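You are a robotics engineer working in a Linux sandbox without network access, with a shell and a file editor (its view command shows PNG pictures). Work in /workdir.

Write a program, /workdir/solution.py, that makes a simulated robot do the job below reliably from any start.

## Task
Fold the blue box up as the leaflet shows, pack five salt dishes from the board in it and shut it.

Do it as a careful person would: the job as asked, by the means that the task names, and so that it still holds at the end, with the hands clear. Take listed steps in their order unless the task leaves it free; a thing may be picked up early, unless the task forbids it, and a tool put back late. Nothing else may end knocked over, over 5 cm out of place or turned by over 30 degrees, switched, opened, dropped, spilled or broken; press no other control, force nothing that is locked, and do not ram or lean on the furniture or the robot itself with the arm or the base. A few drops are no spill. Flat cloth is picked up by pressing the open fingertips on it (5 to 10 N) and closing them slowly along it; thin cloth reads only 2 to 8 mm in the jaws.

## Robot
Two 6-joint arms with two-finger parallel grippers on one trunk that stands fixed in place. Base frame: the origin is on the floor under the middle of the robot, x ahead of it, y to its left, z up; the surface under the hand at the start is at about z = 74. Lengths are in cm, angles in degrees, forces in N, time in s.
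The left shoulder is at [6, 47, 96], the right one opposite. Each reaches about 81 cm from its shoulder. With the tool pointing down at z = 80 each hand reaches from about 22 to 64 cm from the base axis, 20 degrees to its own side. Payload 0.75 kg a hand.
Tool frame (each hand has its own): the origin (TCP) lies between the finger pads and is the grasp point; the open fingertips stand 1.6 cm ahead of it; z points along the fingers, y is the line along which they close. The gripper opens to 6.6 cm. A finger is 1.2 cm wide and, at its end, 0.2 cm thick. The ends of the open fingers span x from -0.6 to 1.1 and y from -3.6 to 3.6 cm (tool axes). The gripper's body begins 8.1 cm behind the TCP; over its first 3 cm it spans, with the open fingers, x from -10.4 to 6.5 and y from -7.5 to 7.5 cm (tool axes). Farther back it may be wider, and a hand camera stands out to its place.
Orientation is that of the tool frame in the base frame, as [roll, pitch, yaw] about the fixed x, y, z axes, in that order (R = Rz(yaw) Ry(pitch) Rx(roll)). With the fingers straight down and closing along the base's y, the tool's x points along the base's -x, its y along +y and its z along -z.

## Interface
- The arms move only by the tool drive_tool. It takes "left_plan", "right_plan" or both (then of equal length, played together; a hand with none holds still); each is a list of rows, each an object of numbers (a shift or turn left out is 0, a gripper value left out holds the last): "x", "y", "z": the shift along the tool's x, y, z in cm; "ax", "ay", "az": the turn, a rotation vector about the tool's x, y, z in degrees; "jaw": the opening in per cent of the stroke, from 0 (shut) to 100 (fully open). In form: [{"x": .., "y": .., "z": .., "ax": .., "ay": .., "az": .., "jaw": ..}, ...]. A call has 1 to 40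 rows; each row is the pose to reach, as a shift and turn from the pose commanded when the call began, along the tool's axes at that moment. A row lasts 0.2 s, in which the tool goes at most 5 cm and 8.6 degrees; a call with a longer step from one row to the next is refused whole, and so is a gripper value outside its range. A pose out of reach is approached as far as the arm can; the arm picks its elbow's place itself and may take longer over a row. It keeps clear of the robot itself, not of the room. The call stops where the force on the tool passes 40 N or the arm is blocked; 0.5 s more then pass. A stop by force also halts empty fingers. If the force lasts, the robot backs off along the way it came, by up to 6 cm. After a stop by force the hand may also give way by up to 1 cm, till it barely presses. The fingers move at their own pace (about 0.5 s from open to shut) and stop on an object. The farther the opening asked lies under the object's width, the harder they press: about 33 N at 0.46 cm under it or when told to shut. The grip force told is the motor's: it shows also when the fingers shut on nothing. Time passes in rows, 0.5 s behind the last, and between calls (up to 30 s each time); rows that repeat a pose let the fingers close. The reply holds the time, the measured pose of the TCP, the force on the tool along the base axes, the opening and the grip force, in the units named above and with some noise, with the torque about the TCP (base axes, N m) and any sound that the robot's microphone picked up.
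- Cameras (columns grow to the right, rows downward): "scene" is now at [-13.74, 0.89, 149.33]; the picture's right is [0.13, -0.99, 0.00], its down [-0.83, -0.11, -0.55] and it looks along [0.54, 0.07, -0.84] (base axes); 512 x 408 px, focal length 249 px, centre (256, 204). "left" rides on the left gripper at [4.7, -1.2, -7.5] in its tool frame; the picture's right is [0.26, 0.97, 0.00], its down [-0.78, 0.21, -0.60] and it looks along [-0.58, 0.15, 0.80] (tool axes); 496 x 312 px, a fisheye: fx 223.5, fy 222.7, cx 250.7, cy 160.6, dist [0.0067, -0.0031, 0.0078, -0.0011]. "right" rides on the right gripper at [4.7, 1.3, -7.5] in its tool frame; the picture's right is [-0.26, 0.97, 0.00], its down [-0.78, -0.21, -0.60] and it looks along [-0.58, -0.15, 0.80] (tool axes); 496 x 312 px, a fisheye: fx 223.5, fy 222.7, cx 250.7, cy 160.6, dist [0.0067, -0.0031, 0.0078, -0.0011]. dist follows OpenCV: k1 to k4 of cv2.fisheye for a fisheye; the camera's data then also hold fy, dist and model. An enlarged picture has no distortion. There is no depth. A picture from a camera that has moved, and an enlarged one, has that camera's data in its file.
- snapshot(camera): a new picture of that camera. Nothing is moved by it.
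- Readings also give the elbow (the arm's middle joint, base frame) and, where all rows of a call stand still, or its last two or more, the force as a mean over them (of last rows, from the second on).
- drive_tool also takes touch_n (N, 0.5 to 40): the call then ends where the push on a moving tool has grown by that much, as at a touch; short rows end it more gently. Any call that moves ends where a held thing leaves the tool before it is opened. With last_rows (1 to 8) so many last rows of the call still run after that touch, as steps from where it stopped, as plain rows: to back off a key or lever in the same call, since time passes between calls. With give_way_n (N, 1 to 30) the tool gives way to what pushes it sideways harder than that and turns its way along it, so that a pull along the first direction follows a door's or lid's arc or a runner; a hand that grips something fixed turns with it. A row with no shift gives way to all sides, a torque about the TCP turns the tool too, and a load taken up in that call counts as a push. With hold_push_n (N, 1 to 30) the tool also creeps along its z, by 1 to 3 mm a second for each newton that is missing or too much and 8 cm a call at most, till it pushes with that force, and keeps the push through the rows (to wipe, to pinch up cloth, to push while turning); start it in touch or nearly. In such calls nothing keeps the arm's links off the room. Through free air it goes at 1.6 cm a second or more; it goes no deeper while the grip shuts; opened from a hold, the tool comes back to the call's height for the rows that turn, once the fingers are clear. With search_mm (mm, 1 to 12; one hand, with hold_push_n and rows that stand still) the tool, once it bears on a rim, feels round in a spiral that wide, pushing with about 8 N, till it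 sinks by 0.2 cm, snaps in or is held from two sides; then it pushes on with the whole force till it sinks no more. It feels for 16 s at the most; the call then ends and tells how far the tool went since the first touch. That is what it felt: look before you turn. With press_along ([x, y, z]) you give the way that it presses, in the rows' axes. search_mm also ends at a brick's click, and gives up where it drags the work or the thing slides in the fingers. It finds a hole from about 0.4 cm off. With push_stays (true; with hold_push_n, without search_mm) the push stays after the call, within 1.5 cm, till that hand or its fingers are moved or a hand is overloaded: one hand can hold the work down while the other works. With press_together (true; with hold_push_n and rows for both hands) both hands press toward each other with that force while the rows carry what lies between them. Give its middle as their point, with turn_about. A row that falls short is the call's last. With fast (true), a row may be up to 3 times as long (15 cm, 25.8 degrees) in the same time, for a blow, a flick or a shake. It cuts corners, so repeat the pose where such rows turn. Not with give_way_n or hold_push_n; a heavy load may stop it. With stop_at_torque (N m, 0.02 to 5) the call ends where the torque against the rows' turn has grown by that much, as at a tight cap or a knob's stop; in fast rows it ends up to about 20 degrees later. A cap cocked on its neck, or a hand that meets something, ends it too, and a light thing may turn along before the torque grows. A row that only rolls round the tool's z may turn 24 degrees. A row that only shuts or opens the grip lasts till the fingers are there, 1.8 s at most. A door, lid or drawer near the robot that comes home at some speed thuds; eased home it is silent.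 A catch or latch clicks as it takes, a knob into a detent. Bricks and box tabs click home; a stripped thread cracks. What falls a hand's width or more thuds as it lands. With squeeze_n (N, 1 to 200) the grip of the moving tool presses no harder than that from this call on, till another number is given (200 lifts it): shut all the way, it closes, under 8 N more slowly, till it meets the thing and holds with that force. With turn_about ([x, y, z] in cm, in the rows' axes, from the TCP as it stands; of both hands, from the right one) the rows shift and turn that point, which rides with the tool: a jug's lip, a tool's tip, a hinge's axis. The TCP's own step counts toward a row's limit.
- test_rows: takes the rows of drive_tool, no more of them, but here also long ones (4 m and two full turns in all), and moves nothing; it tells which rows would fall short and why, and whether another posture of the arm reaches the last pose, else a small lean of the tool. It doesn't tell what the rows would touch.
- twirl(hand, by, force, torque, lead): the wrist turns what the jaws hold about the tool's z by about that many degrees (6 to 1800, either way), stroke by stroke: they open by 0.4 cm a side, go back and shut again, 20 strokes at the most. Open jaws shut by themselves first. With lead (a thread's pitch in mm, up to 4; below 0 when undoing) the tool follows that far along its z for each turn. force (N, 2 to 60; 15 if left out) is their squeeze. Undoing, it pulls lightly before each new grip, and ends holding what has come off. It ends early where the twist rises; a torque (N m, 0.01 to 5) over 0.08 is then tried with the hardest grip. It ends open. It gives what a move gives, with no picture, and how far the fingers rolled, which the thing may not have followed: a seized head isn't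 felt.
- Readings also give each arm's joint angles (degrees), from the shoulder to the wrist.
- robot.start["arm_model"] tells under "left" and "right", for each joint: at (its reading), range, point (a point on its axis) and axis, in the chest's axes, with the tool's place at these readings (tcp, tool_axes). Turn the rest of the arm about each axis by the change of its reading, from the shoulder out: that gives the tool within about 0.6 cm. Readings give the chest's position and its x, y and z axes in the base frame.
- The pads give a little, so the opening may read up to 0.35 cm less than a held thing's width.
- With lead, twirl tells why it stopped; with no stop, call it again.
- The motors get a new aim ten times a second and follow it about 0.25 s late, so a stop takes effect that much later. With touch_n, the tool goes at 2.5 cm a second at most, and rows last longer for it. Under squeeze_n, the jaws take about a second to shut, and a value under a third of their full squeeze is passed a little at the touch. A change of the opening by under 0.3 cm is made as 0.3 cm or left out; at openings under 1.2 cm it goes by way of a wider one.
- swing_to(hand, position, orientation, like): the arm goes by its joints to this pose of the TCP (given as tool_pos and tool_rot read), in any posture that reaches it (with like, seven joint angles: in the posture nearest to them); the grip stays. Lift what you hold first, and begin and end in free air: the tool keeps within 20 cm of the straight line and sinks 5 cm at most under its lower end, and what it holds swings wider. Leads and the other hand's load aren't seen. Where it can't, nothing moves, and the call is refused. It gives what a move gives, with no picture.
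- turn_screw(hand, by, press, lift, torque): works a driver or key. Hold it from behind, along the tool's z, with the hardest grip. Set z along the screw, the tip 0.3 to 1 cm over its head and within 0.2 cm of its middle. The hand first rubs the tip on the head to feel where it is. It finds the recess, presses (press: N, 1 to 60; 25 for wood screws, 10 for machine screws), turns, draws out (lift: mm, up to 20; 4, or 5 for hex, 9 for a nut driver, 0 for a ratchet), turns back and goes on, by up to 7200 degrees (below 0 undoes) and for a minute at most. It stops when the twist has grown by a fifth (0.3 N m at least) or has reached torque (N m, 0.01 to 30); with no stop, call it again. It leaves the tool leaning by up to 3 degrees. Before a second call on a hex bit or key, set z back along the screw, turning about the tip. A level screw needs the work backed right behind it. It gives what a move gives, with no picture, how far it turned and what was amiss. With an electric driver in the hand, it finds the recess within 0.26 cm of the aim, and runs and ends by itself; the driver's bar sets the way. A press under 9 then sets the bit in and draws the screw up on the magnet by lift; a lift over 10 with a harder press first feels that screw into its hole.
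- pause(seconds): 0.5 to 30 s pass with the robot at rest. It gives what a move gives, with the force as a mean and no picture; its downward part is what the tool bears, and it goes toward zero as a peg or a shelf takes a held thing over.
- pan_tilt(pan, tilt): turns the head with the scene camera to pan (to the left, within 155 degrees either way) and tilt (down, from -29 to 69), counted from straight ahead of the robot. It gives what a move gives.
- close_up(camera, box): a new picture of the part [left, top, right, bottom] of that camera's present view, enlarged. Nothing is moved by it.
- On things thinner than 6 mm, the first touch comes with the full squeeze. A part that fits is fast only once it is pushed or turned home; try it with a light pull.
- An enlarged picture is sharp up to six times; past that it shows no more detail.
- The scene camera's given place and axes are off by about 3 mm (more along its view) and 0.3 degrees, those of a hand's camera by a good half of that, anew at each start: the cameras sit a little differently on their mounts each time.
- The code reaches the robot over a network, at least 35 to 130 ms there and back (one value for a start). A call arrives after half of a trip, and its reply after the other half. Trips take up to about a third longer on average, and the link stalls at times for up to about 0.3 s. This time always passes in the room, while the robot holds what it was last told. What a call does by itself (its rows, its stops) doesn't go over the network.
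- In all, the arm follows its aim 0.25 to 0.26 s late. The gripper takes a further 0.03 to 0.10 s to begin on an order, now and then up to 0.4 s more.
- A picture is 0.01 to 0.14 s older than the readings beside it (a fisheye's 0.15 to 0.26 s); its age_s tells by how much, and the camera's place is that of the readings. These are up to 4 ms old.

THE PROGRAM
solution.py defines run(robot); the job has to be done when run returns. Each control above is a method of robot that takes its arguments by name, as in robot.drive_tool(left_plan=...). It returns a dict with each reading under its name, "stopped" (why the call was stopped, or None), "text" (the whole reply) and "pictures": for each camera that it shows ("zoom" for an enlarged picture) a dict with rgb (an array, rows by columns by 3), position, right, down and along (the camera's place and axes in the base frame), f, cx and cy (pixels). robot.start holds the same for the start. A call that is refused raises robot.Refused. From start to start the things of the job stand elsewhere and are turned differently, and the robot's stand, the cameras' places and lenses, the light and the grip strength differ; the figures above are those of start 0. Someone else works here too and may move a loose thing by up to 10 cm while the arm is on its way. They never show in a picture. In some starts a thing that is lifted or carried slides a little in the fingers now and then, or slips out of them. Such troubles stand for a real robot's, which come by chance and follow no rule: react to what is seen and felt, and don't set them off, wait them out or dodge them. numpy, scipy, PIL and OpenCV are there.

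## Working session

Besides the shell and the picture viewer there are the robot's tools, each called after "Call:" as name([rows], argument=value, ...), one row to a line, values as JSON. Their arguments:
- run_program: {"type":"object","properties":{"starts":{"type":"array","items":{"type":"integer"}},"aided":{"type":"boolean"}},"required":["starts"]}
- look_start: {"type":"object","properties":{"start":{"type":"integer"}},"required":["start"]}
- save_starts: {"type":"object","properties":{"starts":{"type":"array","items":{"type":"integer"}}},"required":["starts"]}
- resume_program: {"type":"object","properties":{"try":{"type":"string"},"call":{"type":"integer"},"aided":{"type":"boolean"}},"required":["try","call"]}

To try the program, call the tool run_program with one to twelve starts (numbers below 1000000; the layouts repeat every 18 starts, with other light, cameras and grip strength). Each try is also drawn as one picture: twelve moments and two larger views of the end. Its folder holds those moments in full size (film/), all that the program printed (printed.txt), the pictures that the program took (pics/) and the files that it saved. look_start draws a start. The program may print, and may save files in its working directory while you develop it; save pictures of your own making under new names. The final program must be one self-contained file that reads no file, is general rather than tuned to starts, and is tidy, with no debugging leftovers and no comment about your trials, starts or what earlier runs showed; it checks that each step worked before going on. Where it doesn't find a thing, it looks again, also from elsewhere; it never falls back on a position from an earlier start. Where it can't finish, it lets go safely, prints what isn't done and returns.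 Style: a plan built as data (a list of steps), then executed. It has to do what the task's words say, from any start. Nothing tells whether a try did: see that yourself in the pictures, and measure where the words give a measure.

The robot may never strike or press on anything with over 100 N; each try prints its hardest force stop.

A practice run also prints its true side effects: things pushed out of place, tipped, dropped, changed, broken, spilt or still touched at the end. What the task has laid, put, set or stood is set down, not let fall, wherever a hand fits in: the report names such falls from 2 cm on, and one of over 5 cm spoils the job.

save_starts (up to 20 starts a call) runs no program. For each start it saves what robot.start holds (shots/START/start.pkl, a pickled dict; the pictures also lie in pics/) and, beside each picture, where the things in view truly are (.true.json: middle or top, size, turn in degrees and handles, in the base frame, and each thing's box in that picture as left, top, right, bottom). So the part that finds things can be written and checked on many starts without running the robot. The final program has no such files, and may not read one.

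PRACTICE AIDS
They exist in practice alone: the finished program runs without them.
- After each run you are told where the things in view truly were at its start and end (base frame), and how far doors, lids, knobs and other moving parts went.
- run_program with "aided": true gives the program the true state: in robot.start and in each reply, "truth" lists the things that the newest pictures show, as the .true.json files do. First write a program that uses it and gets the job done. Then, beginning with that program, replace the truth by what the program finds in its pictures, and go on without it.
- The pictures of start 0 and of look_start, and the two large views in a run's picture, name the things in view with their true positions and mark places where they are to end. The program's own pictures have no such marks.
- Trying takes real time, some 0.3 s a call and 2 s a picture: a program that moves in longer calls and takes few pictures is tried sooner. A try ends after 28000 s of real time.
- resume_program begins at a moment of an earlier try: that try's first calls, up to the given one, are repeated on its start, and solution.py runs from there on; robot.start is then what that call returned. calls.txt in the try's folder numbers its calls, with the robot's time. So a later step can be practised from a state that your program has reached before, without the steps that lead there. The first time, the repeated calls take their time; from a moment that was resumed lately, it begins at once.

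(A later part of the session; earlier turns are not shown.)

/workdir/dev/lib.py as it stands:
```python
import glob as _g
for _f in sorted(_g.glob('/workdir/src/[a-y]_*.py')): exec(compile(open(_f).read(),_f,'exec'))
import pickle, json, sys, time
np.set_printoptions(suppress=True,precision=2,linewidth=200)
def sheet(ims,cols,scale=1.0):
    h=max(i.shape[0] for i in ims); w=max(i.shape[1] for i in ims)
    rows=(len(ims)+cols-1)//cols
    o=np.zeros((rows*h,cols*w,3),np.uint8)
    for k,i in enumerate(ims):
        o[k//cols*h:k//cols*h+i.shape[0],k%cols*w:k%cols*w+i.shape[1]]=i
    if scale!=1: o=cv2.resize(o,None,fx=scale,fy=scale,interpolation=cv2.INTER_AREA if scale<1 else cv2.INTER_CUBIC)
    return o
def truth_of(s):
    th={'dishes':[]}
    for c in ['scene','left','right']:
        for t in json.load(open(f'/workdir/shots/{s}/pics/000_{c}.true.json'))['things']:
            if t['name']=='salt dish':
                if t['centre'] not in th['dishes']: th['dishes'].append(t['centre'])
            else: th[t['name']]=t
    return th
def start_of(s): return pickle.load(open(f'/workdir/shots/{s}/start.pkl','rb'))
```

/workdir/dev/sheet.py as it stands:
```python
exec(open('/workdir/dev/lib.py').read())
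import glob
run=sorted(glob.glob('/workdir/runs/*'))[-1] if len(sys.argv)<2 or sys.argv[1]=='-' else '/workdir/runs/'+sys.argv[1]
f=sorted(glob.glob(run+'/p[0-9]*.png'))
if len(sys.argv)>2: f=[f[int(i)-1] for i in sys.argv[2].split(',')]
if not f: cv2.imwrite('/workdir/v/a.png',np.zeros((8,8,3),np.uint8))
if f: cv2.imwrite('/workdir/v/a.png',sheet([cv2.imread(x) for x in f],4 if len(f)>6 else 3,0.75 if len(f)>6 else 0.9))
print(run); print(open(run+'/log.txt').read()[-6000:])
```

Call:
resume_program(try="052_start8", call=178, aided=true)

```text
start 8: the program ran to its end; ended at 476 s after 76 calls; force stops 3, the hardest at 40 N; side effects: gift box back is still touched; gift box left side is still touched; picture: runs/053_start8/film.png
truly, at the start (base frame, cm): blue box middle [35.4, -13.8, 74.1], turned -86.0 degrees; salt dish middle [46.4, 22.6, 76.4], turned -100.0 degrees; blue box inside top [35.6, -13.8, 74.3], turned -86.0 degrees; salt dish middle [33.2, 17.3, 76.4], turned -100.0 degrees; salt dish middle [38.5, 24.0, 76.4], turned -100.0 degrees; salt dish middle [41.1, 15.8, 76.4], turned -100.0 degrees; salt dish middle [30.6, 25.5, 76.4], turned -100.0 degrees; board middle [37.8, 20.3, 74.6], turned -100.0 degrees; blue box left side middle [34.2, 1.3, 74.1], turned to 0.0 degrees (shut 90.0, open 0.0); blue box left back ear middle [42.3, 1.9, 74.1], turned to 0.0 degrees (shut 90.0, open 0.0); blue box left front ear middle [26.0, 0.6, 74.1], turned to 0.0 degrees (shut 90.0, open 0.0); blue box back wall middle [43.5, -13.1, 74.1], turned to -0.0 degrees (shut 90.0, open 0.0); blue box front wall middle [27.3, -14.4, 74.1], turned to -0.0 degrees (shut 90.0, open 0.0); blue box wall top middle [25.0, -14.6, 74.1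], turned to -0.0 degrees (shut 90.0, open 0.0); blue box inner wall middle [22.8, -14.8, 74.1], turned to 0.0 degrees (shut 90.0, open 0.0); blue box left lid wing middle [50.3, 1.6, 74.1], turned to 0.0 degrees (shut 90.0, open 0.0)
truly, at the end (base frame, cm): blue box middle [36.6, -17.6, 74.1], turned -86.0 degrees; salt dish middle [46.4, 22.6, 76.4], turned -100.0 degrees; blue box inside top [36.7, -17.6, 74.3], turned -86.0 degrees; salt dish middle [33.2, 17.3, 76.4], turned -100.0 degrees; salt dish middle [38.5, 24.0, 76.4], turned -100.0 degrees; salt dish middle [41.1, 15.8, 76.4], turned -100.0 degrees; salt dish middle [30.6, 25.5, 76.4], turned -100.0 degrees; blue box left back ear middle [41.7, -6.1, 76.2], turned to 83.7 degrees (shut 90.0, open 0.0); blue box left side middle [35.5, -4.3, 76.1], turned to 85.8 degrees (shut 90.0, open 0.0); blue box inner wall middle [29.7, -18.1, 78.7], turned to 70.4 degrees (shut 90.0, open 0.0); blue box back wall middle [44.7, -17.0, 74.1], turned to 0.1 degrees (shut 90.0, open 0.0); blue box wall top middle [28.0, -18.3, 77.6], turned to 31.4 degrees (shut 90.0, open 0.0); blue box left front ear middle [29.8, -7.2, 76.3], turned to 86.5 degrees (shut 90.0, open 0.0); blue box right front ear middle [31.5, -28.8, 76.1], turned to 87.6 degrees (shut 90.0, open 0.0); blue box front wall middle [29.2, -18.2, 75.7], turned to 52.1 degrees (shut 90.0, open 0.0); blue box left lid wing middle [51.4, -2.3, 74.2], turned to 1.2 degrees (shut 90.0, open 0.0)
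truly, parts that move: blue box left side turns from 90 (shut) to 0 (open) degrees: 0 at the start, -0.1 to 148.9 on the way, 85.8 at the end; blue box left back ear turns from 90 (shut) to 0 (open) degrees: 0 at the start, -39 to 142.4 on the way, 83.7 at the end; blue box left front ear turns from 90 (shut) to 0 (open) degrees: 0 at the start, -39.1 to 146.5 on the way, 86.5 at the end; blue box back wall turns from 90 (shut) to 0 (open) degrees: -0 at the start, -0.3 to 11 on the way, 0.1 at the end; blue box front wall turns from 90 (shut) to 0 (open) degrees: -0 at the start, -0 to 91.8 on the way, 52.1 at the end; blue box wall top turns from 90 (shut) to 0 (open) degrees: -0 at the start, -0 to 63.4 on the way, 31.4 at the end; blue box inner wall turns from 90 (shut) to 0 (open) degrees: 0 at the start, 0 to 121.1 on the way, 70.4 at the end; blue box left lid wing turns from 90 (shut) to 0 (open) degrees: 0 at the start, 0 to 13.3 on the way, 1.2 at the end
```

```bash
cd /workdir; python3 dev/sheet.py - 1,3,4,6,8,10,12,14 | grep -v "^   "
```

```text
/workdir/runs/053_start8
[185] dragged [36.8, -18.0] 5 tilt 0 | ls=88 lfe=86 lbe=84 rs=90 rfe=87 rbe=86
[191] look [36.8, -18.0] 5 tilt 0 | 
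[199] held [34.6, -18.5] 2 tilt 41 | front=41 tip [ -1.81 -13.57   7.08] F [ 10.   7. -12.] gap 0.21
[205] levered [37.1, -18.0] 5 tilt 0 | front=21 rs=90
[209] look [37.0, -17.9] 5 tilt 0 | 
[215] held [36.9, -17.7] 4 tilt 1 | front=87 top=4 inner=3 lfe=89 rfe=89 tip [-7.73 -8.87  8.05] F [-11.  -5.   0.] gap 6.59
[218] raised [36.9, -17.7] 4 tilt 0 | front=48 lfe=86 rfe=88
[223] look [36.7, -17.6] 4 tilt 0 | 
[228] [80.  6.  4.] [36.7, -17.6] 4 tilt 0 | front=80 top=4 lfe=88 tip [-7.52 -6.21  7.2 ] F [-3. -2. -8.] gap 0.00
[230] [90. 26.  6.] [36.9, -17.6] 5 tilt 0 | front=91 top=14 inner=11 ls=86 lfe=98 rfe=98 tip [-5.89 -6.08  6.5 ] F [-14.  -9.  10.] gap 2.25
[232] [91. 56.  9.] [37.3, -17.8] 7 tilt 0 | top=39 inner=12 ls=83 lfe=103 rfe=113 tip [-5.   -6.11  5.3 ] F [-10.  -9.  10.] gap 3.63
[234] [91. 90. 12.] [37.3, -17.8] 7 tilt 0 | top=63 inner=27 lfe=101 rfe=106 tip [-4.53 -6.06  4.16] F [-10. -12.  19.] gap 3.95
[236] [90. 98. 27.] [37.3, -17.8] 7 tilt 0 | top=55 inner=76 lfe=94 rfe=92 tip [-4.53 -6.02  2.97] F [-6. -8. 16.] gap 3.17
[238] [ 90. 100.  45.] [37.3, -17.7] 7 tilt 0 | front=88 top=57 inner=93 lfe=89 rfe=89 tip [-4.59 -5.95  2.1 ] F [ 9.  4. 15.] gap 2.42
NOTE 239 stopped in row 3 (right hand): the held thing left the tool; the commanded pose is now the []
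[242] [90. 98. 64.] [36.5, -17.5] 4 tilt 0 | inner=106 ls=86 tip [-5.7  -5.93  1.5 ] F [ 12.  11. -12.] gap 1.81
NOTE 243 stopped in row 3 (right hand): the held thing left the tool; the commanded pose is now the []
[246] [90. 92. 82.] [36.4, -17.5] 4 tilt 0 | top=55 inner=118 tip [-6.13 -6.17  1.26] F [-4. -5.  7.] gap 1.24
[248] [90. 92. 82.] [36.4, -17.5] 4 tilt 0 | top=58 inner=121 tip [-6.17 -6.15  1.22] F [  3.   0. -13.] gap 0.86
[250] [90. 92. 82.] [36.4, -17.5] 4 tilt 0 |  tip [-6.13 -6.17  1.24] F [  1.   1. -12.] gap 0.84
[254] rolled [36.6, -17.6] 4 tilt 0 | front=52 top=31 inner=70 lfe=86 rfe=88
```

View /workdir/v/a.png

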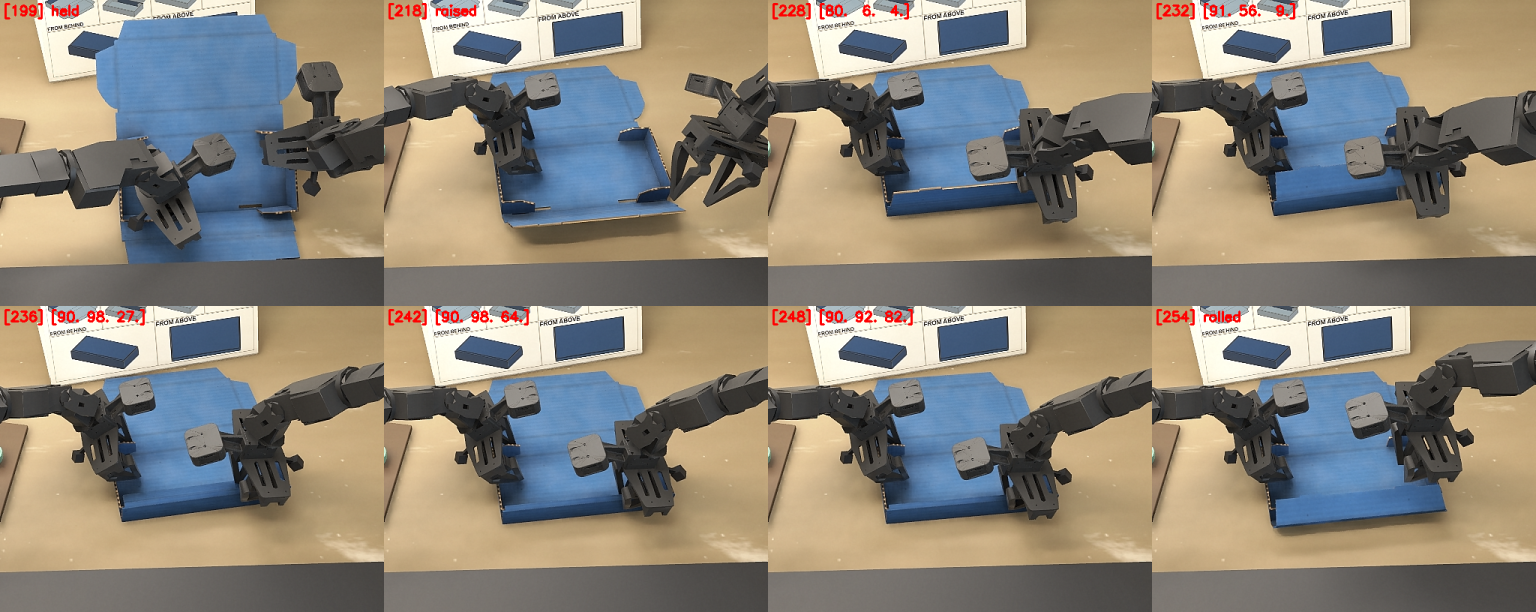

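```bash
cd /workdir; ls; wc -l src/* dev/*; cat src/a_geometry.py src/b_arm.py src/c_box.py
```

```text
dev
pics
runs
shots
solution.py
src
start0
v
    100 src/a_geometry.py
    144 src/b_arm.py
    114 src/c_box.py
     62 src/c_hand.py
    205 src/d_vision.py
    155 src/e_rig.py
    156 src/f_bench.py
    206 src/g_folds.py
      0 dev/__pycache__
     36 dev/base0.py
     69 dev/cal1.py
     18 dev/cal2.py
     17 dev/conv.py
     15 dev/fake.py
     12 dev/fr.py
     19 dev/fr2.py
     12 dev/fr3.py
     77 dev/h2.py
    102 dev/harness.py
     32 dev/kin.py
     17 dev/kp.py
     21 dev/lib.py
      8 dev/sheet.py
     40 dev/steps1.py
    160 dev/steps2.py
     18 dev/t1.py
     17 dev/t2.py
      2 dev/t3.py
     24 dev/tools.py
     29 dev/why.py
     80 dev/x_rig.py
   1967 total
import re
from collections import namedtuple
from itertools import product

import cv2
import numpy as np
from scipy.ndimage import map_coordinates
from scipy.optimize import least_squares
from scipy.spatial import ConvexHull
from scipy.spatial.distance import cdist
from scipy.spatial.transform import Rotation


class Trouble(Exception):
    """A step did not work and cannot be put right."""


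# ---------------------------------------------------------------- geometry (cm, degrees)

X_AXIS, Y_AXIS, Z_AXIS = np.eye(3)


def vec(*values):
    return np.array(values, float)


def unit(v):
    return v / np.maximum(np.linalg.norm(v, axis=-1, keepdims=True), 1e-12)


def sind(a):
    return np.sin(np.radians(a))


def cosd(a):
    return np.cos(np.radians(a))


def wrap(a):
    return (a + 180.0) % 360.0 - 180.0


def rot(rotvec):
    return cv2.Rodrigues(np.radians(np.asarray(rotvec, float)))[0]


def rotvec(R):
    return Rotation.from_matrix(R).as_rotvec(degrees=True)


def rot_y(a):
    c, s = cosd(a), sind(a)
    return np.array([[c, 0, s], [0, 1, 0], [-s, 0, c]])


def rot_z(a):
    c, s = cosd(a), sind(a)
    return np.array([[c, -s, 0], [s, c, 0], [0, 0, 1]])


def frame(R=np.eye(3), p=(0, 0, 0)):
    T = np.eye(4)
    T[:3, :3], T[:3, 3] = R, p
    return T


def shifted(T, by):
    return frame(T[:3, :3], T[:3, 3] + by)


def inverse(T):
    return frame(T[:3, :3].T, -T[:3, :3].T @ T[:3, 3])


def apply(T, points):
    return np.asarray(points, float) @ T[:3, :3].T + T[:3, 3]


def nudge(six):
    """A small shift and turn as a frame."""
    return frame(rot(six[3:]), six[:3])


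def about(point, turn):
    """The frame that turns by a rotation vector about a point."""
    R = rot(turn)
    return frame(R, point - R @ point)


def blend(A, B, t):
    R = A[:3, :3] @ rot(t * rotvec(A[:3, :3].T @ B[:3, :3]))
    return frame(R, (1 - t) * A[:3, 3] + t * B[:3, 3])


def apart(A, B):
    """Distance and angle between two frames."""
    c = (np.trace(A[:3, :3].T @ B[:3, :3]) - 1) / 2
    return np.linalg.norm(A[:3, 3] - B[:3, 3]), np.degrees(np.arccos(np.clip(c, -1, 1)))


# ---------------------------------------------------------------- the arms

SIDES = ("left", "right")
SIGN = {"left": 1, "right": -1}
UPPER_ARM, FOREARM, WRIST_TO_TCP = vec(6, 0, 30), 30.0, 19.97
JOINT_LOW, JOINT_HIGH = vec(-172, -100, 6, -172, -100, -172), vec(172, 68, 172, 172, 122, 172)
TIP = frame(p=(0.25, 0, 1.6))       # midway between the fingertips, in the tool frame
STROKE = 6.6
STICTION = vec(0.14, 1.2, 0.4, 0.12, 0.27, 0.15)        # by how much a moving joint trails its aim
STIFFNESS = vec(75, 460, 400, 135, 65, 18)              # of the joints, N cm per degree


def read_pose(reply, side):
    R = Rotation.from_euler("xyz", reply[side + "_tool_rot"], degrees=True).as_matrix()
    return frame(R, reply[side + "_tool_pos"])


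def camera_frame(picture):
    axes = np.c_[picture["right"], picture["down"], picture["along"]]
    return frame(Rotation.from_matrix(axes).as_matrix(), picture["position"])


class Arm:
    """One arm: its kinematics, what it was last told, and the errors of its readings."""

    def __init__(self, side, start):
        self.side, self.spin = side, -SIGN[side]
        self.shoulder = vec(*start["arm_model"][side]["point"][1]) + np.round(start["chest position"], 1)
        self.command = read_pose(start, side)
        self.camera = inverse(self.command) @ camera_frame(start["pictures"][side])
        self.offset = np.zeros(6)       # true joint angles less the readings
        self.mount = np.zeros(6)        # true place of the hand camera on its mount
        self.bias = np.zeros(6)         # further lead that the joints need, whichever way they move
        self.drag = np.zeros(6)         # and the part of it that changes with the way
        self.sense = np.zeros(6)        # the way each joint moved last
        self.read(start)
        self.goal = self.joints         # the readings it was last sent to
        self.push = np.zeros(3)         # the force it was last told to exert
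        self.opening = self.gap         # the opening it was last told

    def read(self, reply):
        self.joints = np.delete(vec(*reply[self.side + "_joint angles"]), 2)
        finer = self.solve(read_pose(reply, self.side), self.joints)
        if finer is not None and np.abs(finer - self.joints).max() < 1.0:
            self.joints = finer
        self.gap = reply[self.side + "_finger_gap"]
        self.force = vec(*reply[self.side + "_contact_force"])

    def links(self, q):
        """Elbow, wrist and tool frame at joint angles q."""
        R = rot_z(self.spin * q[0]) @ rot_y(q[1])
        elbow = self.shoulder + R @ UPPER_ARM
        R = R @ rot_y(q[2]) @ rot_z(self.spin * q[3])
        wrist = elbow + FOREARM * R[:, 2]
        R = R @ rot_y(q[4]) @ rot_z(self.spin * q[5])
        return elbow, wrist, frame(R, wrist + WRIST_TO_TCP * R[:, 2])

    def tool(self, q):
        return self.links(q)[2]

    def solve(self, T, near=None):
        """Joint angles for a tool frame, or None where it is out of reach."""
        w = T[:3, 3] - WRIST_TO_TCP * T[:3, 2] - self.shoulder
        a, b, d = np.linalg.norm(UPPER_ARM), FOREARM, np.linalg.norm(w)
        if not abs(a - b) < d < a + b:
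            return None
        heading, crank = np.degrees(np.arctan2(w[1], w[0])), np.degrees(np.arctan2(UPPER_ARM[0], UPPER_ARM[2]))
        lift = np.degrees(np.arctan2(np.hypot(w[0], w[1]), w[2]) - np.arccos((a * a + d * d - b * b) / (2 * a * d))) - crank
        bend = 180 - np.degrees(np.arccos((a * a + b * b - d * d) / (2 * a * b))) + crank
        M = (rot_z(heading) @ rot_y(lift + bend)).T @ T[:3, :3]
        roll, pitch, twist = np.degrees([np.arctan2(M[1, 2], M[0, 2]), np.arccos(np.clip(M[2, 2], -1, 1)),
                                         np.arctan2(M[2, 1], -M[2, 0])])
        if near is not None and abs(wrap(self.spin * roll - near[3])) > 90:
            roll, pitch, twist = roll + 180, -pitch, twist + 180
        return vec(self.spin * heading, lift, bend, wrap(self.spin * roll), pitch, wrap(self.spin * twist))

    def tip(self, q=None):
        """The true frame of the fingertips."""
        return self.tool((self.joints if q is None else q) + self.offset) @ TIP

    def joints_for(self, tip, near=None):
        """The readings at which the fingertips truly are in this frame."""
        q = self.solve(tip @ inverse(TIP), near)
        return None if q is None else q - self.offset

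    def eye(self, q):
        """The true frame of the hand camera at the readings q."""
        return self.tool(q + self.offset) @ self.camera @ nudge(self.mount)

    def limbs(self, q):
        """Points along the forearm."""
        elbow, wrist, _ = self.links(q)
        return np.linspace(wrist, elbow, 9)

    def ease(self, q):
        """How far the arm is from its limits and its singular postures; 0 at the limit, 1 or more when at ease."""
        span = np.linalg.norm(self.links(q)[1] - self.shoulder)
        return min((59 - span) / 2, (span - 18) / 4, (q[4] - 10) / 6, (q - JOINT_LOW).min() / 4,
                   (JOINT_HIGH - q).min() / 4)

    def resign(self):
        """Take the present posture as the one that was asked for."""
        self.command, self.sense = self.tool(self.joints), np.zeros(6)

    def give(self, q, force):
        """By how much the aims must lead for the fingertips to push with this force."""
        if not np.any(force):
            return np.zeros(6)
        slope = np.array([self.tip(q + d)[:3, 3] - self.tip(q - d)[:3, 3] for d in 0.5 * np.eye(6)])
        return np.degrees(slope @ force) / STIFFNESS

    def lead(self, q):
        """By how much the aims must lead against friction and sag; the shoulder's share grows with the reach."""
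        reach = np.linalg.norm((self.links(q)[1] - self.shoulder)[:2]) - 45
        shoulder = (0.019 * self.sense[1] - 0.027) * reach - 0.35
        return self.sense * (STICTION + self.drag) + self.bias + vec(0, shoulder, 0, 0, 0, 0)

    def aims(self, path, forces):
        """Motor aims along a path of readings."""
        aims, turned = [], self.joints
        for q, force in zip(path, forces):
            step = q - turned
            moves = (step * self.sense > 0) | (np.abs(step) > 0.08)
            self.sense = np.where(moves, np.sign(step), self.sense)
            turned = np.where(moves, q, turned)
            aims.append(q + self.lead(q) + self.give(q, force))
        self.goal = path[-1]
        return aims

    def learn(self, before, joints):
        """Take up what is left between goal and reading, in the given joints."""
        left = np.clip(self.goal - self.joints, -1.0, 1.0)
        telling = (np.abs(self.joints - before) > 0.1) | (left * self.sense > 0)
        left = left * telling * joints
        self.bias += 0.5 * left
        self.drag = np.clip(self.drag + 0.2 * left * self.sense, -0.5 * STICTION, 0.5 * STICTION)


def hand(heading, lean=0.0, bank=0.0):
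    """Fingers down, the hand camera looking toward `heading`; the fingertips lead that way by `lean`
    and to its left by `bank`."""
    return rot_z(heading) @ rot_y(-lean) @ rot((bank, 0, 0)) @ np.diag([-1.0, 1, -1])


# ---------------------------------------------------------------- the box
# Box axes: x from the front wall to the lid, y to the left, z up; the origin is on the table under the floor's middle.

CARD = 0.27
HALF_X, HALF_Y, WALL = 6.14, 13.15, 3.95
EAR_X, FRONT_EAR_END, BACK_EAR_END = 5.85, 10.78, 10.45
SIDE_TOP, TOP_END, INNER_END, TAB_END = 17.0, 10.7, 14.37, 14.67
LID_END, LID_Y, TUCK_END, WING_END = 21.25, 12.72, 24.35, 15.75
BEND_X = HALF_X + WALL


def mirrored(half):
    return half + [(x, -y) for x, y in reversed(half)]


def make_panels():
    """name: (parent, point on the crease, axis of the fold, outline on the flat blank)"""
    panels = {
        "floor": (None, (0, 0), (0, 1), mirrored([(-HALF_X, HALF_Y), (HALF_X, HALF_Y)])),
        "front": ("floor", (-HALF_X, 0), (0, 1), mirrored([(-BEND_X, HALF_Y), (-HALF_X, HALF_Y)])),
        "top": ("front", (-BEND_X, 0), (0, 1), mirrored([(-TOP_END, 12.8), (-BEND_X, 12.8)])),
        "inner": ("top", (-TOP_END, 0), (0, 1), mirrored([(-INNER_END, 5.45), (-TAB_END, 5.6), (-TAB_END, 8.8),
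                                                          (-INNER_END, 8.95), (-INNER_END, 12.5), (-TOP_END, 12.8)])),
        "back": ("floor", (HALF_X, 0), (0, -1), mirrored([(HALF_X, HALF_Y), (BEND_X, HALF_Y)])),
        "lid": ("back", (BEND_X, 0), (0, -1), mirrored([(BEND_X, LID_Y), (LID_END, LID_Y)])),
        "tuck": ("lid", (LID_END, 0), (0, -1), mirrored([(LID_END, 12.15), (TUCK_END, 11.0)])),
    }
    for side, s in SIGN.items():
        for name, parent, point, axis, outline in (
                ("side", "floor", (0, HALF_Y), (s, 0),
                 [(-EAR_X, HALF_Y), (-EAR_X, SIDE_TOP), (EAR_X, SIDE_TOP), (EAR_X, HALF_Y)]),
                ("front ear", side + " side", (-EAR_X, 15), (0, 1),
                 [(-EAR_X, 13.45), (-FRONT_EAR_END, 13.45), (-FRONT_EAR_END, 15.8), (-8.95, 16.8), (-EAR_X, 16.8)]),
                ("back ear", side + " side", (EAR_X, 15), (0, -1),
                 [(EAR_X, 16.8), (8.5, 16.8), (BACK_EAR_END, 15.8), (BACK_EAR_END, 13.45), (EAR_X, 13.45)]),
                ("wing", "lid", (15, LID_Y), (s, 0),
                 [(10.65, LID_Y), (10.75, 13.3), (11.2, 13.95), (12.2, 14.8), (13.95, WING_END), (19.45, WING_END),
                  (20.6, LID_Y)])):
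            panels[side + " " + name] = (parent, (point[0], s * point[1]), axis, [(x, s * y) for x, y in outline][::s])
    return panels


PANELS = make_panels()
CREASES = list(PANELS)[1:]
GRID = 20


def panel_masks():
    masks = np.zeros((len(PANELS), 44 * GRID, 38 * GRID), np.uint8)
    for mask, (_, _, _, outline) in zip(masks, PANELS.values()):
        corners = (np.array(outline) + (17, 19)) * GRID - 0.5
        cv2.fillPoly(mask, [np.round(corners[:, ::-1] * 16).astype(np.int32)], 1, shift=4)
    return masks.astype(bool)


PANEL_MASKS = panel_masks()


def on_panel(name, points):
    """Which of these points of the flat blank lie within a panel's outline."""
    mask = PANEL_MASKS[list(PANELS).index(name)]
    cell = np.floor(np.clip((points[:, :2] + (17, 19)) * GRID, 0, np.array(mask.shape) - 1)).astype(int)
    return mask[cell[:, 0], cell[:, 1]]


def panel_points(name):
    """Points along a panel's outline and across its face."""
    corners = np.c_[PANELS[name][3], np.full(len(PANELS[name][3]), CARD / 2)]
    rim = [np.linspace(a, b, int(np.linalg.norm(b - a) / 0.7) + 1, endpoint=False)
           for a, b in zip(corners, np.roll(corners, -1, 0))]
    grid = np.array(list(product(np.arange(-15, 25, 1.3), np.arange(-16.9, 17, 1.3), [CARD / 2])))
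    return np.concatenate(rim + [grid[on_panel(name, grid)]])


PANEL_POINTS = {name: panel_points(name) for name in PANELS}


class Box:
    """Where the box lies and how far each crease is folded."""

    def __init__(self, pose, angles=None):
        self.pose = pose
        self.angles = dict(angles or dict.fromkeys(CREASES, 0.0))

    def folded(self, angles):
        return Box(self.pose, {**self.angles, **angles})

    def frames(self):
        """For each panel, the frame that takes it from the flat blank to the room."""
        frames = {"floor": self.pose}
        for name in CREASES:
            parent, point, axis, _ = PANELS[name]
            frames[name] = frames[parent] @ about(vec(*point, CARD / 2), self.angles[name] * vec(*axis, 0))
        return frames

    def at(self, *point):
        return apply(self.pose, point)

    def hand(self, heading, lean=0.0, bank=0.0):
        return self.pose[:3, :3] @ hand(heading, lean, bank)

    def tipped(self, name, angle):
        """The box turned about one of the floor's creases, with that panel left lying on the table."""
        _, point, axis, _ = PANELS[name]
        turn = about(vec(*point, CARD / 2), -angle * vec(*axis, 0))
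        return Box(self.pose @ turn, {**self.angles, name: angle})

    def points(self, skip=()):
        """Points of all panels, and which of them belong to the panels in `skip`."""
        frames = self.frames()
        return (np.concatenate([apply(frames[name], p) for name, p in PANEL_POINTS.items()]),
                np.concatenate([np.full(len(p), name in skip) for name, p in PANEL_POINTS.items()]))

wc: dev/__pycache__: Is a directory
```

```bash
cd /workdir; cat src/c_hand.py src/e_rig.py
```

```text
# ---------------------------------------------------------------- the hand's shape, in the fingertips' frame

def finger_section(depth, count):
    """Points across the finger on the +y side, its inner face at y = 0."""
    return [(x, y, -depth) for x in np.linspace(-0.5 - 0.37 * depth, 0.5 + 0.21 * depth, count)
            for y in (0.096 * depth, 0.15 + 0.42 * depth)]


def block(x0, x1, y0, y1, z0, z1, spacing=1.4):
    """Points on the faces of a block."""
    low, high = vec(x0, y0, z0), vec(x1, y1, z1)
    axes = [np.linspace(a, b, int(np.ceil((b - a) / spacing)) + 1) for a, b in zip(low, high)]
    points = np.stack(np.meshgrid(*axes), -1).reshape(-1, 3)
    return points[((points == low) | (points == high)).any(1)]


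def planes(points):
    return np.unique(ConvexHull(points).equations.round(6), axis=0)


def outside(solid, points):
    """How far the points are at least from a convex solid; negative inside it."""
    return (points @ solid[:, :3].T + solid[:, 3]).max(1)


FINGER = np.concatenate([finger_section(depth, 7) for depth in np.arange(0, 7, 0.12)])
FINGER_COARSE = np.concatenate([finger_section(depth, 3) for depth in np.linspace(0, 8.8, 9)])
BODY_PARTS = [block(-4, 2.6, -7.5, 7.5, -11.4, -8.8), block(2.6, 6.2, -2.8, 2.8, -11, -8.6),
              block(-11.6, -2.5, -2.2, 2.2, -15.3, -11), block(-2.8, 2.8, -3.2, 3.2, -22, -11.4, 2.0)]
BODY = np.concatenate(BODY_PARTS)
FINGER_SOLID, BODY_SOLIDS = planes(FINGER_COARSE), [planes(part) for part in BODY_PARTS]
LINK_RADIUS = 3.2


def finger(which, gap, points=FINGER):
    return (points + vec(0, gap / 2, 0)) * vec(1, which, 1)


def hand_points(gap):
    return np.r_[finger(1, gap, FINGER_COARSE), finger(-1, gap, FINGER_COARSE), BODY]


def hand_distance(pose, gap, points):
    """How far each point is from the fingers and from the rest of a hand."""
    local = apply(inverse(pose), points)
    body = np.min([outside(solid, local) for solid in BODY_SOLIDS], 0)
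    local[:, 1] = np.abs(local[:, 1]) - gap / 2
    return outside(FINGER_SOLID, local), body


def touching(box, name, spot, R, which, gap, face=-1):
    """The frame of the fingertips at which one finger, its tip over a spot of a panel, just touches the panel's
    outer (-1) or inner (1) face. R is the hand's orientation in the room."""
    panel = box.frames()[name]
    local = inverse(panel) @ frame(R)
    local[:3, 3] = vec(*spot, 0) - local[:3, 1] * which * gap / 2
    points = apply(local, finger(which, gap))
    nearest = (face * points[on_panel(name, points), 2]).min()
    local[2, 3] += (1 + face) * CARD / 2 - face * nearest
    return panel @ local


# ---------------------------------------------------------------- moving

FREE, LOADED, PRESSING = np.ones(6), vec(0, 1, 1, 0, 0, 0), np.zeros(6)     # the joints that correct their aims
ROW_KEYS = ("x", "y", "z", "ax", "ay", "az")
OTHER = {"left": "right", "right": "left"}

# A place on a hand's way: the fingertips' frame, the opening, the push, and the box's shape at that moment.
Way = namedtuple("Way", "pose gap force box", defaults=(np.zeros(3), None))


class Blocked(Trouble):
    """A move was stopped on its way."""


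def plan_rows(arm, aims, gaps):
    """The rows for these aims, long steps split, and for each row the aim that it leads to."""
    rows, index, last = [], [], arm.command
    for k, (q, gap) in enumerate(zip(aims, gaps)):
        pose = arm.tool(q)
        distance, angle = apart(last, pose)
        count = int(max(distance / 4.7, angle / 8.2)) + 1
        for part in range(1, count + 1):
            step = inverse(arm.command) @ blend(last, pose, part / count)
            rows.append(dict(zip(ROW_KEYS, map(float, np.r_[step[:3, 3], rotvec(step[:3, :3])])),
                             jaw=float(np.clip(100 * gap / STROKE, 0, 100))))
            index.append(k)
        last = pose
    return rows, index


class Rig:
    """Both arms, moved one at a time along tracks of (readings, opening, push)."""

    def __init__(self, robot):
        self.robot = robot
        self.arms = {side: Arm(side, robot.start) for side in SIDES}
        self.heard = ""

    def take(self, reply):
        for arm in self.arms.values():
            arm.read(reply)
        self.heard += reply["text"]

    def wait(self, seconds):
        self.take(self.robot.pause(seconds=seconds))

    def drive(self, side, track, mode):
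        """One call. Returns the number of the track's points that were reached."""
        arm = self.arms[side]
        path, gaps, forces = zip(*track)
        aims, before = arm.aims(path, forces), arm.joints
        rows, index = plan_rows(arm, aims, gaps)
        reply = self.robot.drive_tool(**{side + "_plan": rows})
        self.take(reply)
        short = re.search(r"out of reach.*?row (\d+)", reply["text"])
        if not reply["stopped"] and not short:
            arm.command, arm.opening, arm.push = arm.tool(aims[-1]), gaps[-1], forces[-1]
            arm.strain = aims[-1] - arm.joints - arm.lead(arm.goal)
            arm.learn(before, mode)
            return len(track)
        row = short or re.search(r"row (\d+)", reply["stopped"])
        last = index[min(int(row.group(1)), len(index)) - 1] if row else len(track) - 1
        arm.goal, arm.opening, arm.push = arm.joints, gaps[last], np.zeros(3)
        arm.command = arm.tool(arm.joints + arm.lead(arm.joints))
        if reply["stopped"]:
            for each in self.arms.values():
                each.resign()
        if short:
            raise Blocked(f"the {side} hand cannot reach its way")
        return int(np.argmin([apart(arm.tip(q), arm.tip())[0] for q in path[:last + 1]]))

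    def play(self, side, track, mode, stops=2):
        """Follow a track; after a stop by force the other hand takes up its work again and the rest goes slower."""
        while track:
            done = self.drive(side, track[:34], mode)
            stopped, track = done < len(track[:34]), track[done:]
            if stopped:
                other = self.arms[OTHER[side]]
                self.drive(OTHER[side], [(other.goal, other.opening, share * other.push) for share in (0.3, 0.7, 1)],
                           PRESSING)
                stops -= 1
                if stops < 0:
                    raise Blocked(f"the {side} hand meets too much force")
                starts = [self.arms[side].goal] + [point[0] for point in track]
                track = [(q, *point[1:]) for start, point in zip(starts, track)
                         for q in ((start + point[0]) / 2, point[0])]

    def track(self, side, ways, speed):
        arm = self.arms[side]
        last, q, track = Way(arm.tip(arm.goal), arm.opening, arm.push), arm.goal, []
        for way in ways:
            distance, angle = apart(last.pose, way.pose)
            seconds = max(distance / speed, angle / 25, abs(way.gap - last.gap) / 8,
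                          np.linalg.norm(way.force - last.force) / 20)
            for t in np.linspace(0, 1, max(1, int(np.ceil(seconds / 0.2))) + 1)[1:]:
                q = arm.joints_for(blend(last.pose, way.pose, t))
                if q is None:
                    raise Blocked(f"the {side} hand cannot reach its way")
                track.append((q, last.gap + t * (way.gap - last.gap), last.force + t * (way.force - last.force)))
            last = way
        return track

    def go(self, side, ways, speed=10.0, mode=FREE, settle=0, dwell=0):
        """Move straight from way to way; returns by how much the fingertips miss the last one."""
        arm, track = self.arms[side], self.track(side, ways, speed)
        self.play(side, track + track[-1:] * dwell, mode)
        for _ in range(settle):
            if apart(arm.tip(), ways[-1].pose)[0] > 0.1:
                self.play(side, track[-1:], mode)
        return arm.tip()[:3, 3] - ways[-1].pose[:3, 3]


# ---------------------------------------------------------------- keeping clear

PLATE_EDGE, PLATE_TOP = 17.5, 83.3      # the plate that the arms stand on
AMPLE = 1.5                             # clearance that counts as enough


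def arm_cloud(arm, ways):
    """What an arm takes up along its ways: points of the hand and of the forearm's axis."""
    return (np.concatenate([apply(way.pose, hand_points(way.gap)) for way in ways]),
            np.concatenate([arm.limbs(arm.joints_for(way.pose)) for way in ways]))


def clearance(arm, ways, table, things, other=None, touched=(), needed=-np.inf):
    """The least room that an arm has along its ways, in cm, its ease counted in; ends early once below `needed`.
    `things` are points to keep off, `other` is the other arm's cloud; the fingers may meet the `touched` panels."""
    least = AMPLE
    postures = [arm.joints_for(way.pose) for way in ways]
    if any(q is None for q in postures):
        return -np.inf
    least = min(least, AMPLE * min(arm.ease(q) for q in postures))
    for way, q in zip(ways, postures):
        if least < needed:
            break
        limbs, points = arm.limbs(q), apply(way.pose, hand_points(way.gap))
        middle = apply(way.pose, (0, 0, -10))
        rooms = [np.maximum(points[:, 0] - PLATE_EDGE, points[:, 2] - PLATE_TOP).min() - 0.7,
                 points[-len(BODY):, 2].min() - table]
        cloud = things if other is None else np.r_[things, other[0]]
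        near = cloud[np.linalg.norm(cloud - middle, axis=1) < 16]
        if len(near):
            rooms.append(np.min(hand_distance(way.pose, way.gap, near)))
        if other is not None:
            rooms.append(np.min(hand_distance(way.pose, way.gap, other[1])) - LINK_RADIUS)
            rooms.append(cdist(limbs, other[1]).min() - 2 * LINK_RADIUS)
        rooms.append(cdist(limbs, cloud[::3]).min() - LINK_RADIUS)
        if way.box is not None:
            card, meant = way.box.points(touched)
            fingers, body = hand_distance(way.pose, way.gap, card)
            rooms += [body.min(), fingers[~meant].min() + (1.0 if touched else 0.0)]
        least = min(least, *rooms)
    return least
```

```bash
cd /workdir; cat src/f_bench.py
```

```text
# ---------------------------------------------------------------- the work bench

# A piece of work for one hand: the ways in, through the work and out again, and the panels that it may touch.
Stroke = namedtuple("Stroke", "enter work leave touched")
ROOMY = 1.0         # a posture with this clearance is taken without a further search


def all_ways(stroke):
    return stroke.enter + stroke.work + stroke.leave


class Bench(Rig):
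    """The arms with what they know of the room."""

    def __init__(self, robot):
        super().__init__(robot)
        self.box, self.table = None, 74.0
        self.things = np.zeros((1, 3))
        self.holding = dict.fromkeys(SIDES)     # the way at which a hand presses on the card

    def here(self, side):
        arm = self.arms[side]
        return Way(arm.tip(arm.goal), arm.opening)

    def room(self, side, ways, other=None, touched=(), needed=-np.inf):
        return clearance(self.arms[side], ways, self.table, self.things, other, touched, needed)

    def choose(self, side, make, variants, other=None):
        """The first variant whose stroke has room enough, else the one with the most."""
        best = (-0.3, None)
        for variant in variants:
            stroke = make(*variant)
            room = self.room(side, all_ways(stroke), other, stroke.touched, best[0])
            if room > best[0]:
                best = room, variant
            if room >= ROOMY:
                break
        if best[1] is None:
            raise Trouble(f"the {side} hand has no room for its work")
        self.note(side, make.__name__, best)
        return best[1]

    def note(self, *what):
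        pass

    def above(self, way, height=7.0):
        """The same way with the lower fingertip lifted to a height over the table."""
        lowest = way.pose[2, 3] - abs(way.pose[2, 1]) * way.gap / 2
        return Way(shifted(way.pose, max(1.0, self.table + height - lowest) * Z_AXIS), way.gap, box=way.box)

    def route(self, side, goal):
        """The roomiest of some routes through the air, with its clearance."""
        arm, start = self.arms[side], self.here(side)
        q0, q1 = arm.goal, arm.joints_for(goal.pose)
        other = arm_cloud(self.arms[OTHER[side]], [self.here(OTHER[side])])
        count = int(max(apart(start.pose, goal.pose)[0] / 2.5, np.abs(q1 - q0).max() / 8)) + 3
        best = (-np.inf, None)
        for lift, straight in product((0, 4, 9, 15), (1, 0)):
            ways = []
            for t in np.linspace(0, 1, count + 1)[1:]:
                pose = arm.tip(q0 + t * (q1 - q0))
                line = start.pose[:3, 3] + t * (goal.pose[:3, 3] - start.pose[:3, 3])
                rise = lift * min(1, 4 * t, 4 - 4 * t) * Z_AXIS
                ways.append(Way(shifted(pose, straight * (line - pose[:3, 3]) + rise), goal.gap, box=self.box))
            room = self.room(side, ways[:-1], other, needed=best[0])
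            if room > best[0]:
                best = room, ways
            if room >= ROOMY:
                break
        return best

    def travel(self, side, goal):
        self.let_go(side)
        room, ways = self.route(side, goal)
        if room < 0.3 and not self.holding[OTHER[side]]:
            self.park(OTHER[side])
            room, ways = self.route(side, goal)
        if room < -0.3:
            raise Trouble(f"the {side} hand finds no way through")
        self.go(side, ways, speed=14)

    def park(self, side):
        """Take a hand out of the way, and out of the scene camera's view of the box."""
        s = SIGN[side]
        goal = Way(frame(hand(-40 * s), (36, 24 if s > 0 else -52, self.table + 16)), self.arms[side].opening)
        if apart(self.here(side).pose, goal.pose)[0] > 1:
            self.let_go(side)
            self.go(side, self.route(side, goal)[1], speed=14)

    # -------------------------------------------- holding the card down

    def pressing(self, x, y, heading, lean, bank, gap, boxes, touched):
        """Fingertips on the card that lies on the table, while the box takes the given shapes."""
        pose = frame(self.box.hand(heading, lean, bank), self.box.at(x, y, CARD))
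        pose = shifted(pose, (pose[2, 3] - apply(pose, hand_points(gap))[:, 2].min()) * Z_AXIS)
        down = Way(pose, gap, box=self.box)
        return Stroke([self.above(down), self.above(down, 1.3)], [down._replace(box=box) for box in boxes], [], touched)

    def press(self, side, stroke, force):
        other = arm_cloud(self.arms[OTHER[side]], [self.here(OTHER[side])])
        if self.room(side, [way._replace(box=None) for way in stroke.enter], other) < ROOMY:
            self.park(OTHER[side])
        self.travel(side, stroke.enter[0])
        self.go(side, stroke.enter[1:], settle=1)
        down = stroke.work[0]
        self.go(side, [down, Way(down.pose, down.gap, -force * Z_AXIS)], speed=2, mode=PRESSING)
        self.holding[side] = stroke

    def let_go(self, side):
        stroke, self.holding[side] = self.holding[side], None
        if stroke:
            self.go(side, stroke.enter[::-1], speed=12, mode=PRESSING)

    def bearing(self, side, point):
        """The way from an arm's shoulder to a point, in degrees from the box's x."""
        way = (point - self.arms[side].shoulder) @ self.box.pose[:3, :3]
        return np.degrees(np.arctan2(way[1], way[0]))

    def hold_for(self, worker, stroke, spots, force=15.0, gap=STROKE, touched=("floor",), turns=(0, 25, -25, 50, -50)):
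        """Let the other hand hold the card down at the first of the spots that leaves room for the stroke."""
        side = OTHER[worker]
        other = arm_cloud(self.arms[worker], all_ways(stroke)[::2] + stroke.work[-1:])
        boxes = [way.box for way in stroke.work[::-4]]
        now = self.holding[side]
        if now and now.touched == touched and min(
                np.linalg.norm(now.work[0].pose[:3, 3] - self.box.at(*spot, CARD)) for spot in spots) < 1.5:
            if self.room(side, [now.work[0]._replace(box=box) for box in boxes], other, touched) >= 0.7 * ROOMY:
                return

        def holder(spot, turn, lean):
            return self.pressing(*spot, self.bearing(side, self.box.at(*spot, 0)) + turn, lean, 0, gap, boxes, touched)

        variant = self.choose(side, holder, product(spots, turns, (12, 24, 36, 0)), other)
        self.let_go(worker)
        self.press(side, holder(*variant), force)

    # -------------------------------------------- folding with one finger

    def finger_way(self, box, name, spot, R, which, gap=STROKE, off=0.0):
        """One finger at a panel's outer face, or `off` from it, and above the table."""
        pose = shifted(touching(box, name, spot, R, which, gap), -off * box.frames()[name][:3, 2])
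        lowest = apply(pose, finger(which, gap)[:14])[:, 2].min()
        return Way(shifted(pose, max(0.0, self.table + 0.2 - lowest) * Z_AXIS), gap, box=box)

    def perform(self, side, stroke, wait, speed=4.0):
        self.travel(side, stroke.enter[0])
        self.go(side, stroke.enter[1:], settle=1)
        self.go(side, stroke.work, speed=speed, mode=LOADED)
        self.wait(wait)
        self.check(side)
        self.go(side, stroke.leave, speed=8, mode=LOADED)

    def check(self, side):
        pass
```

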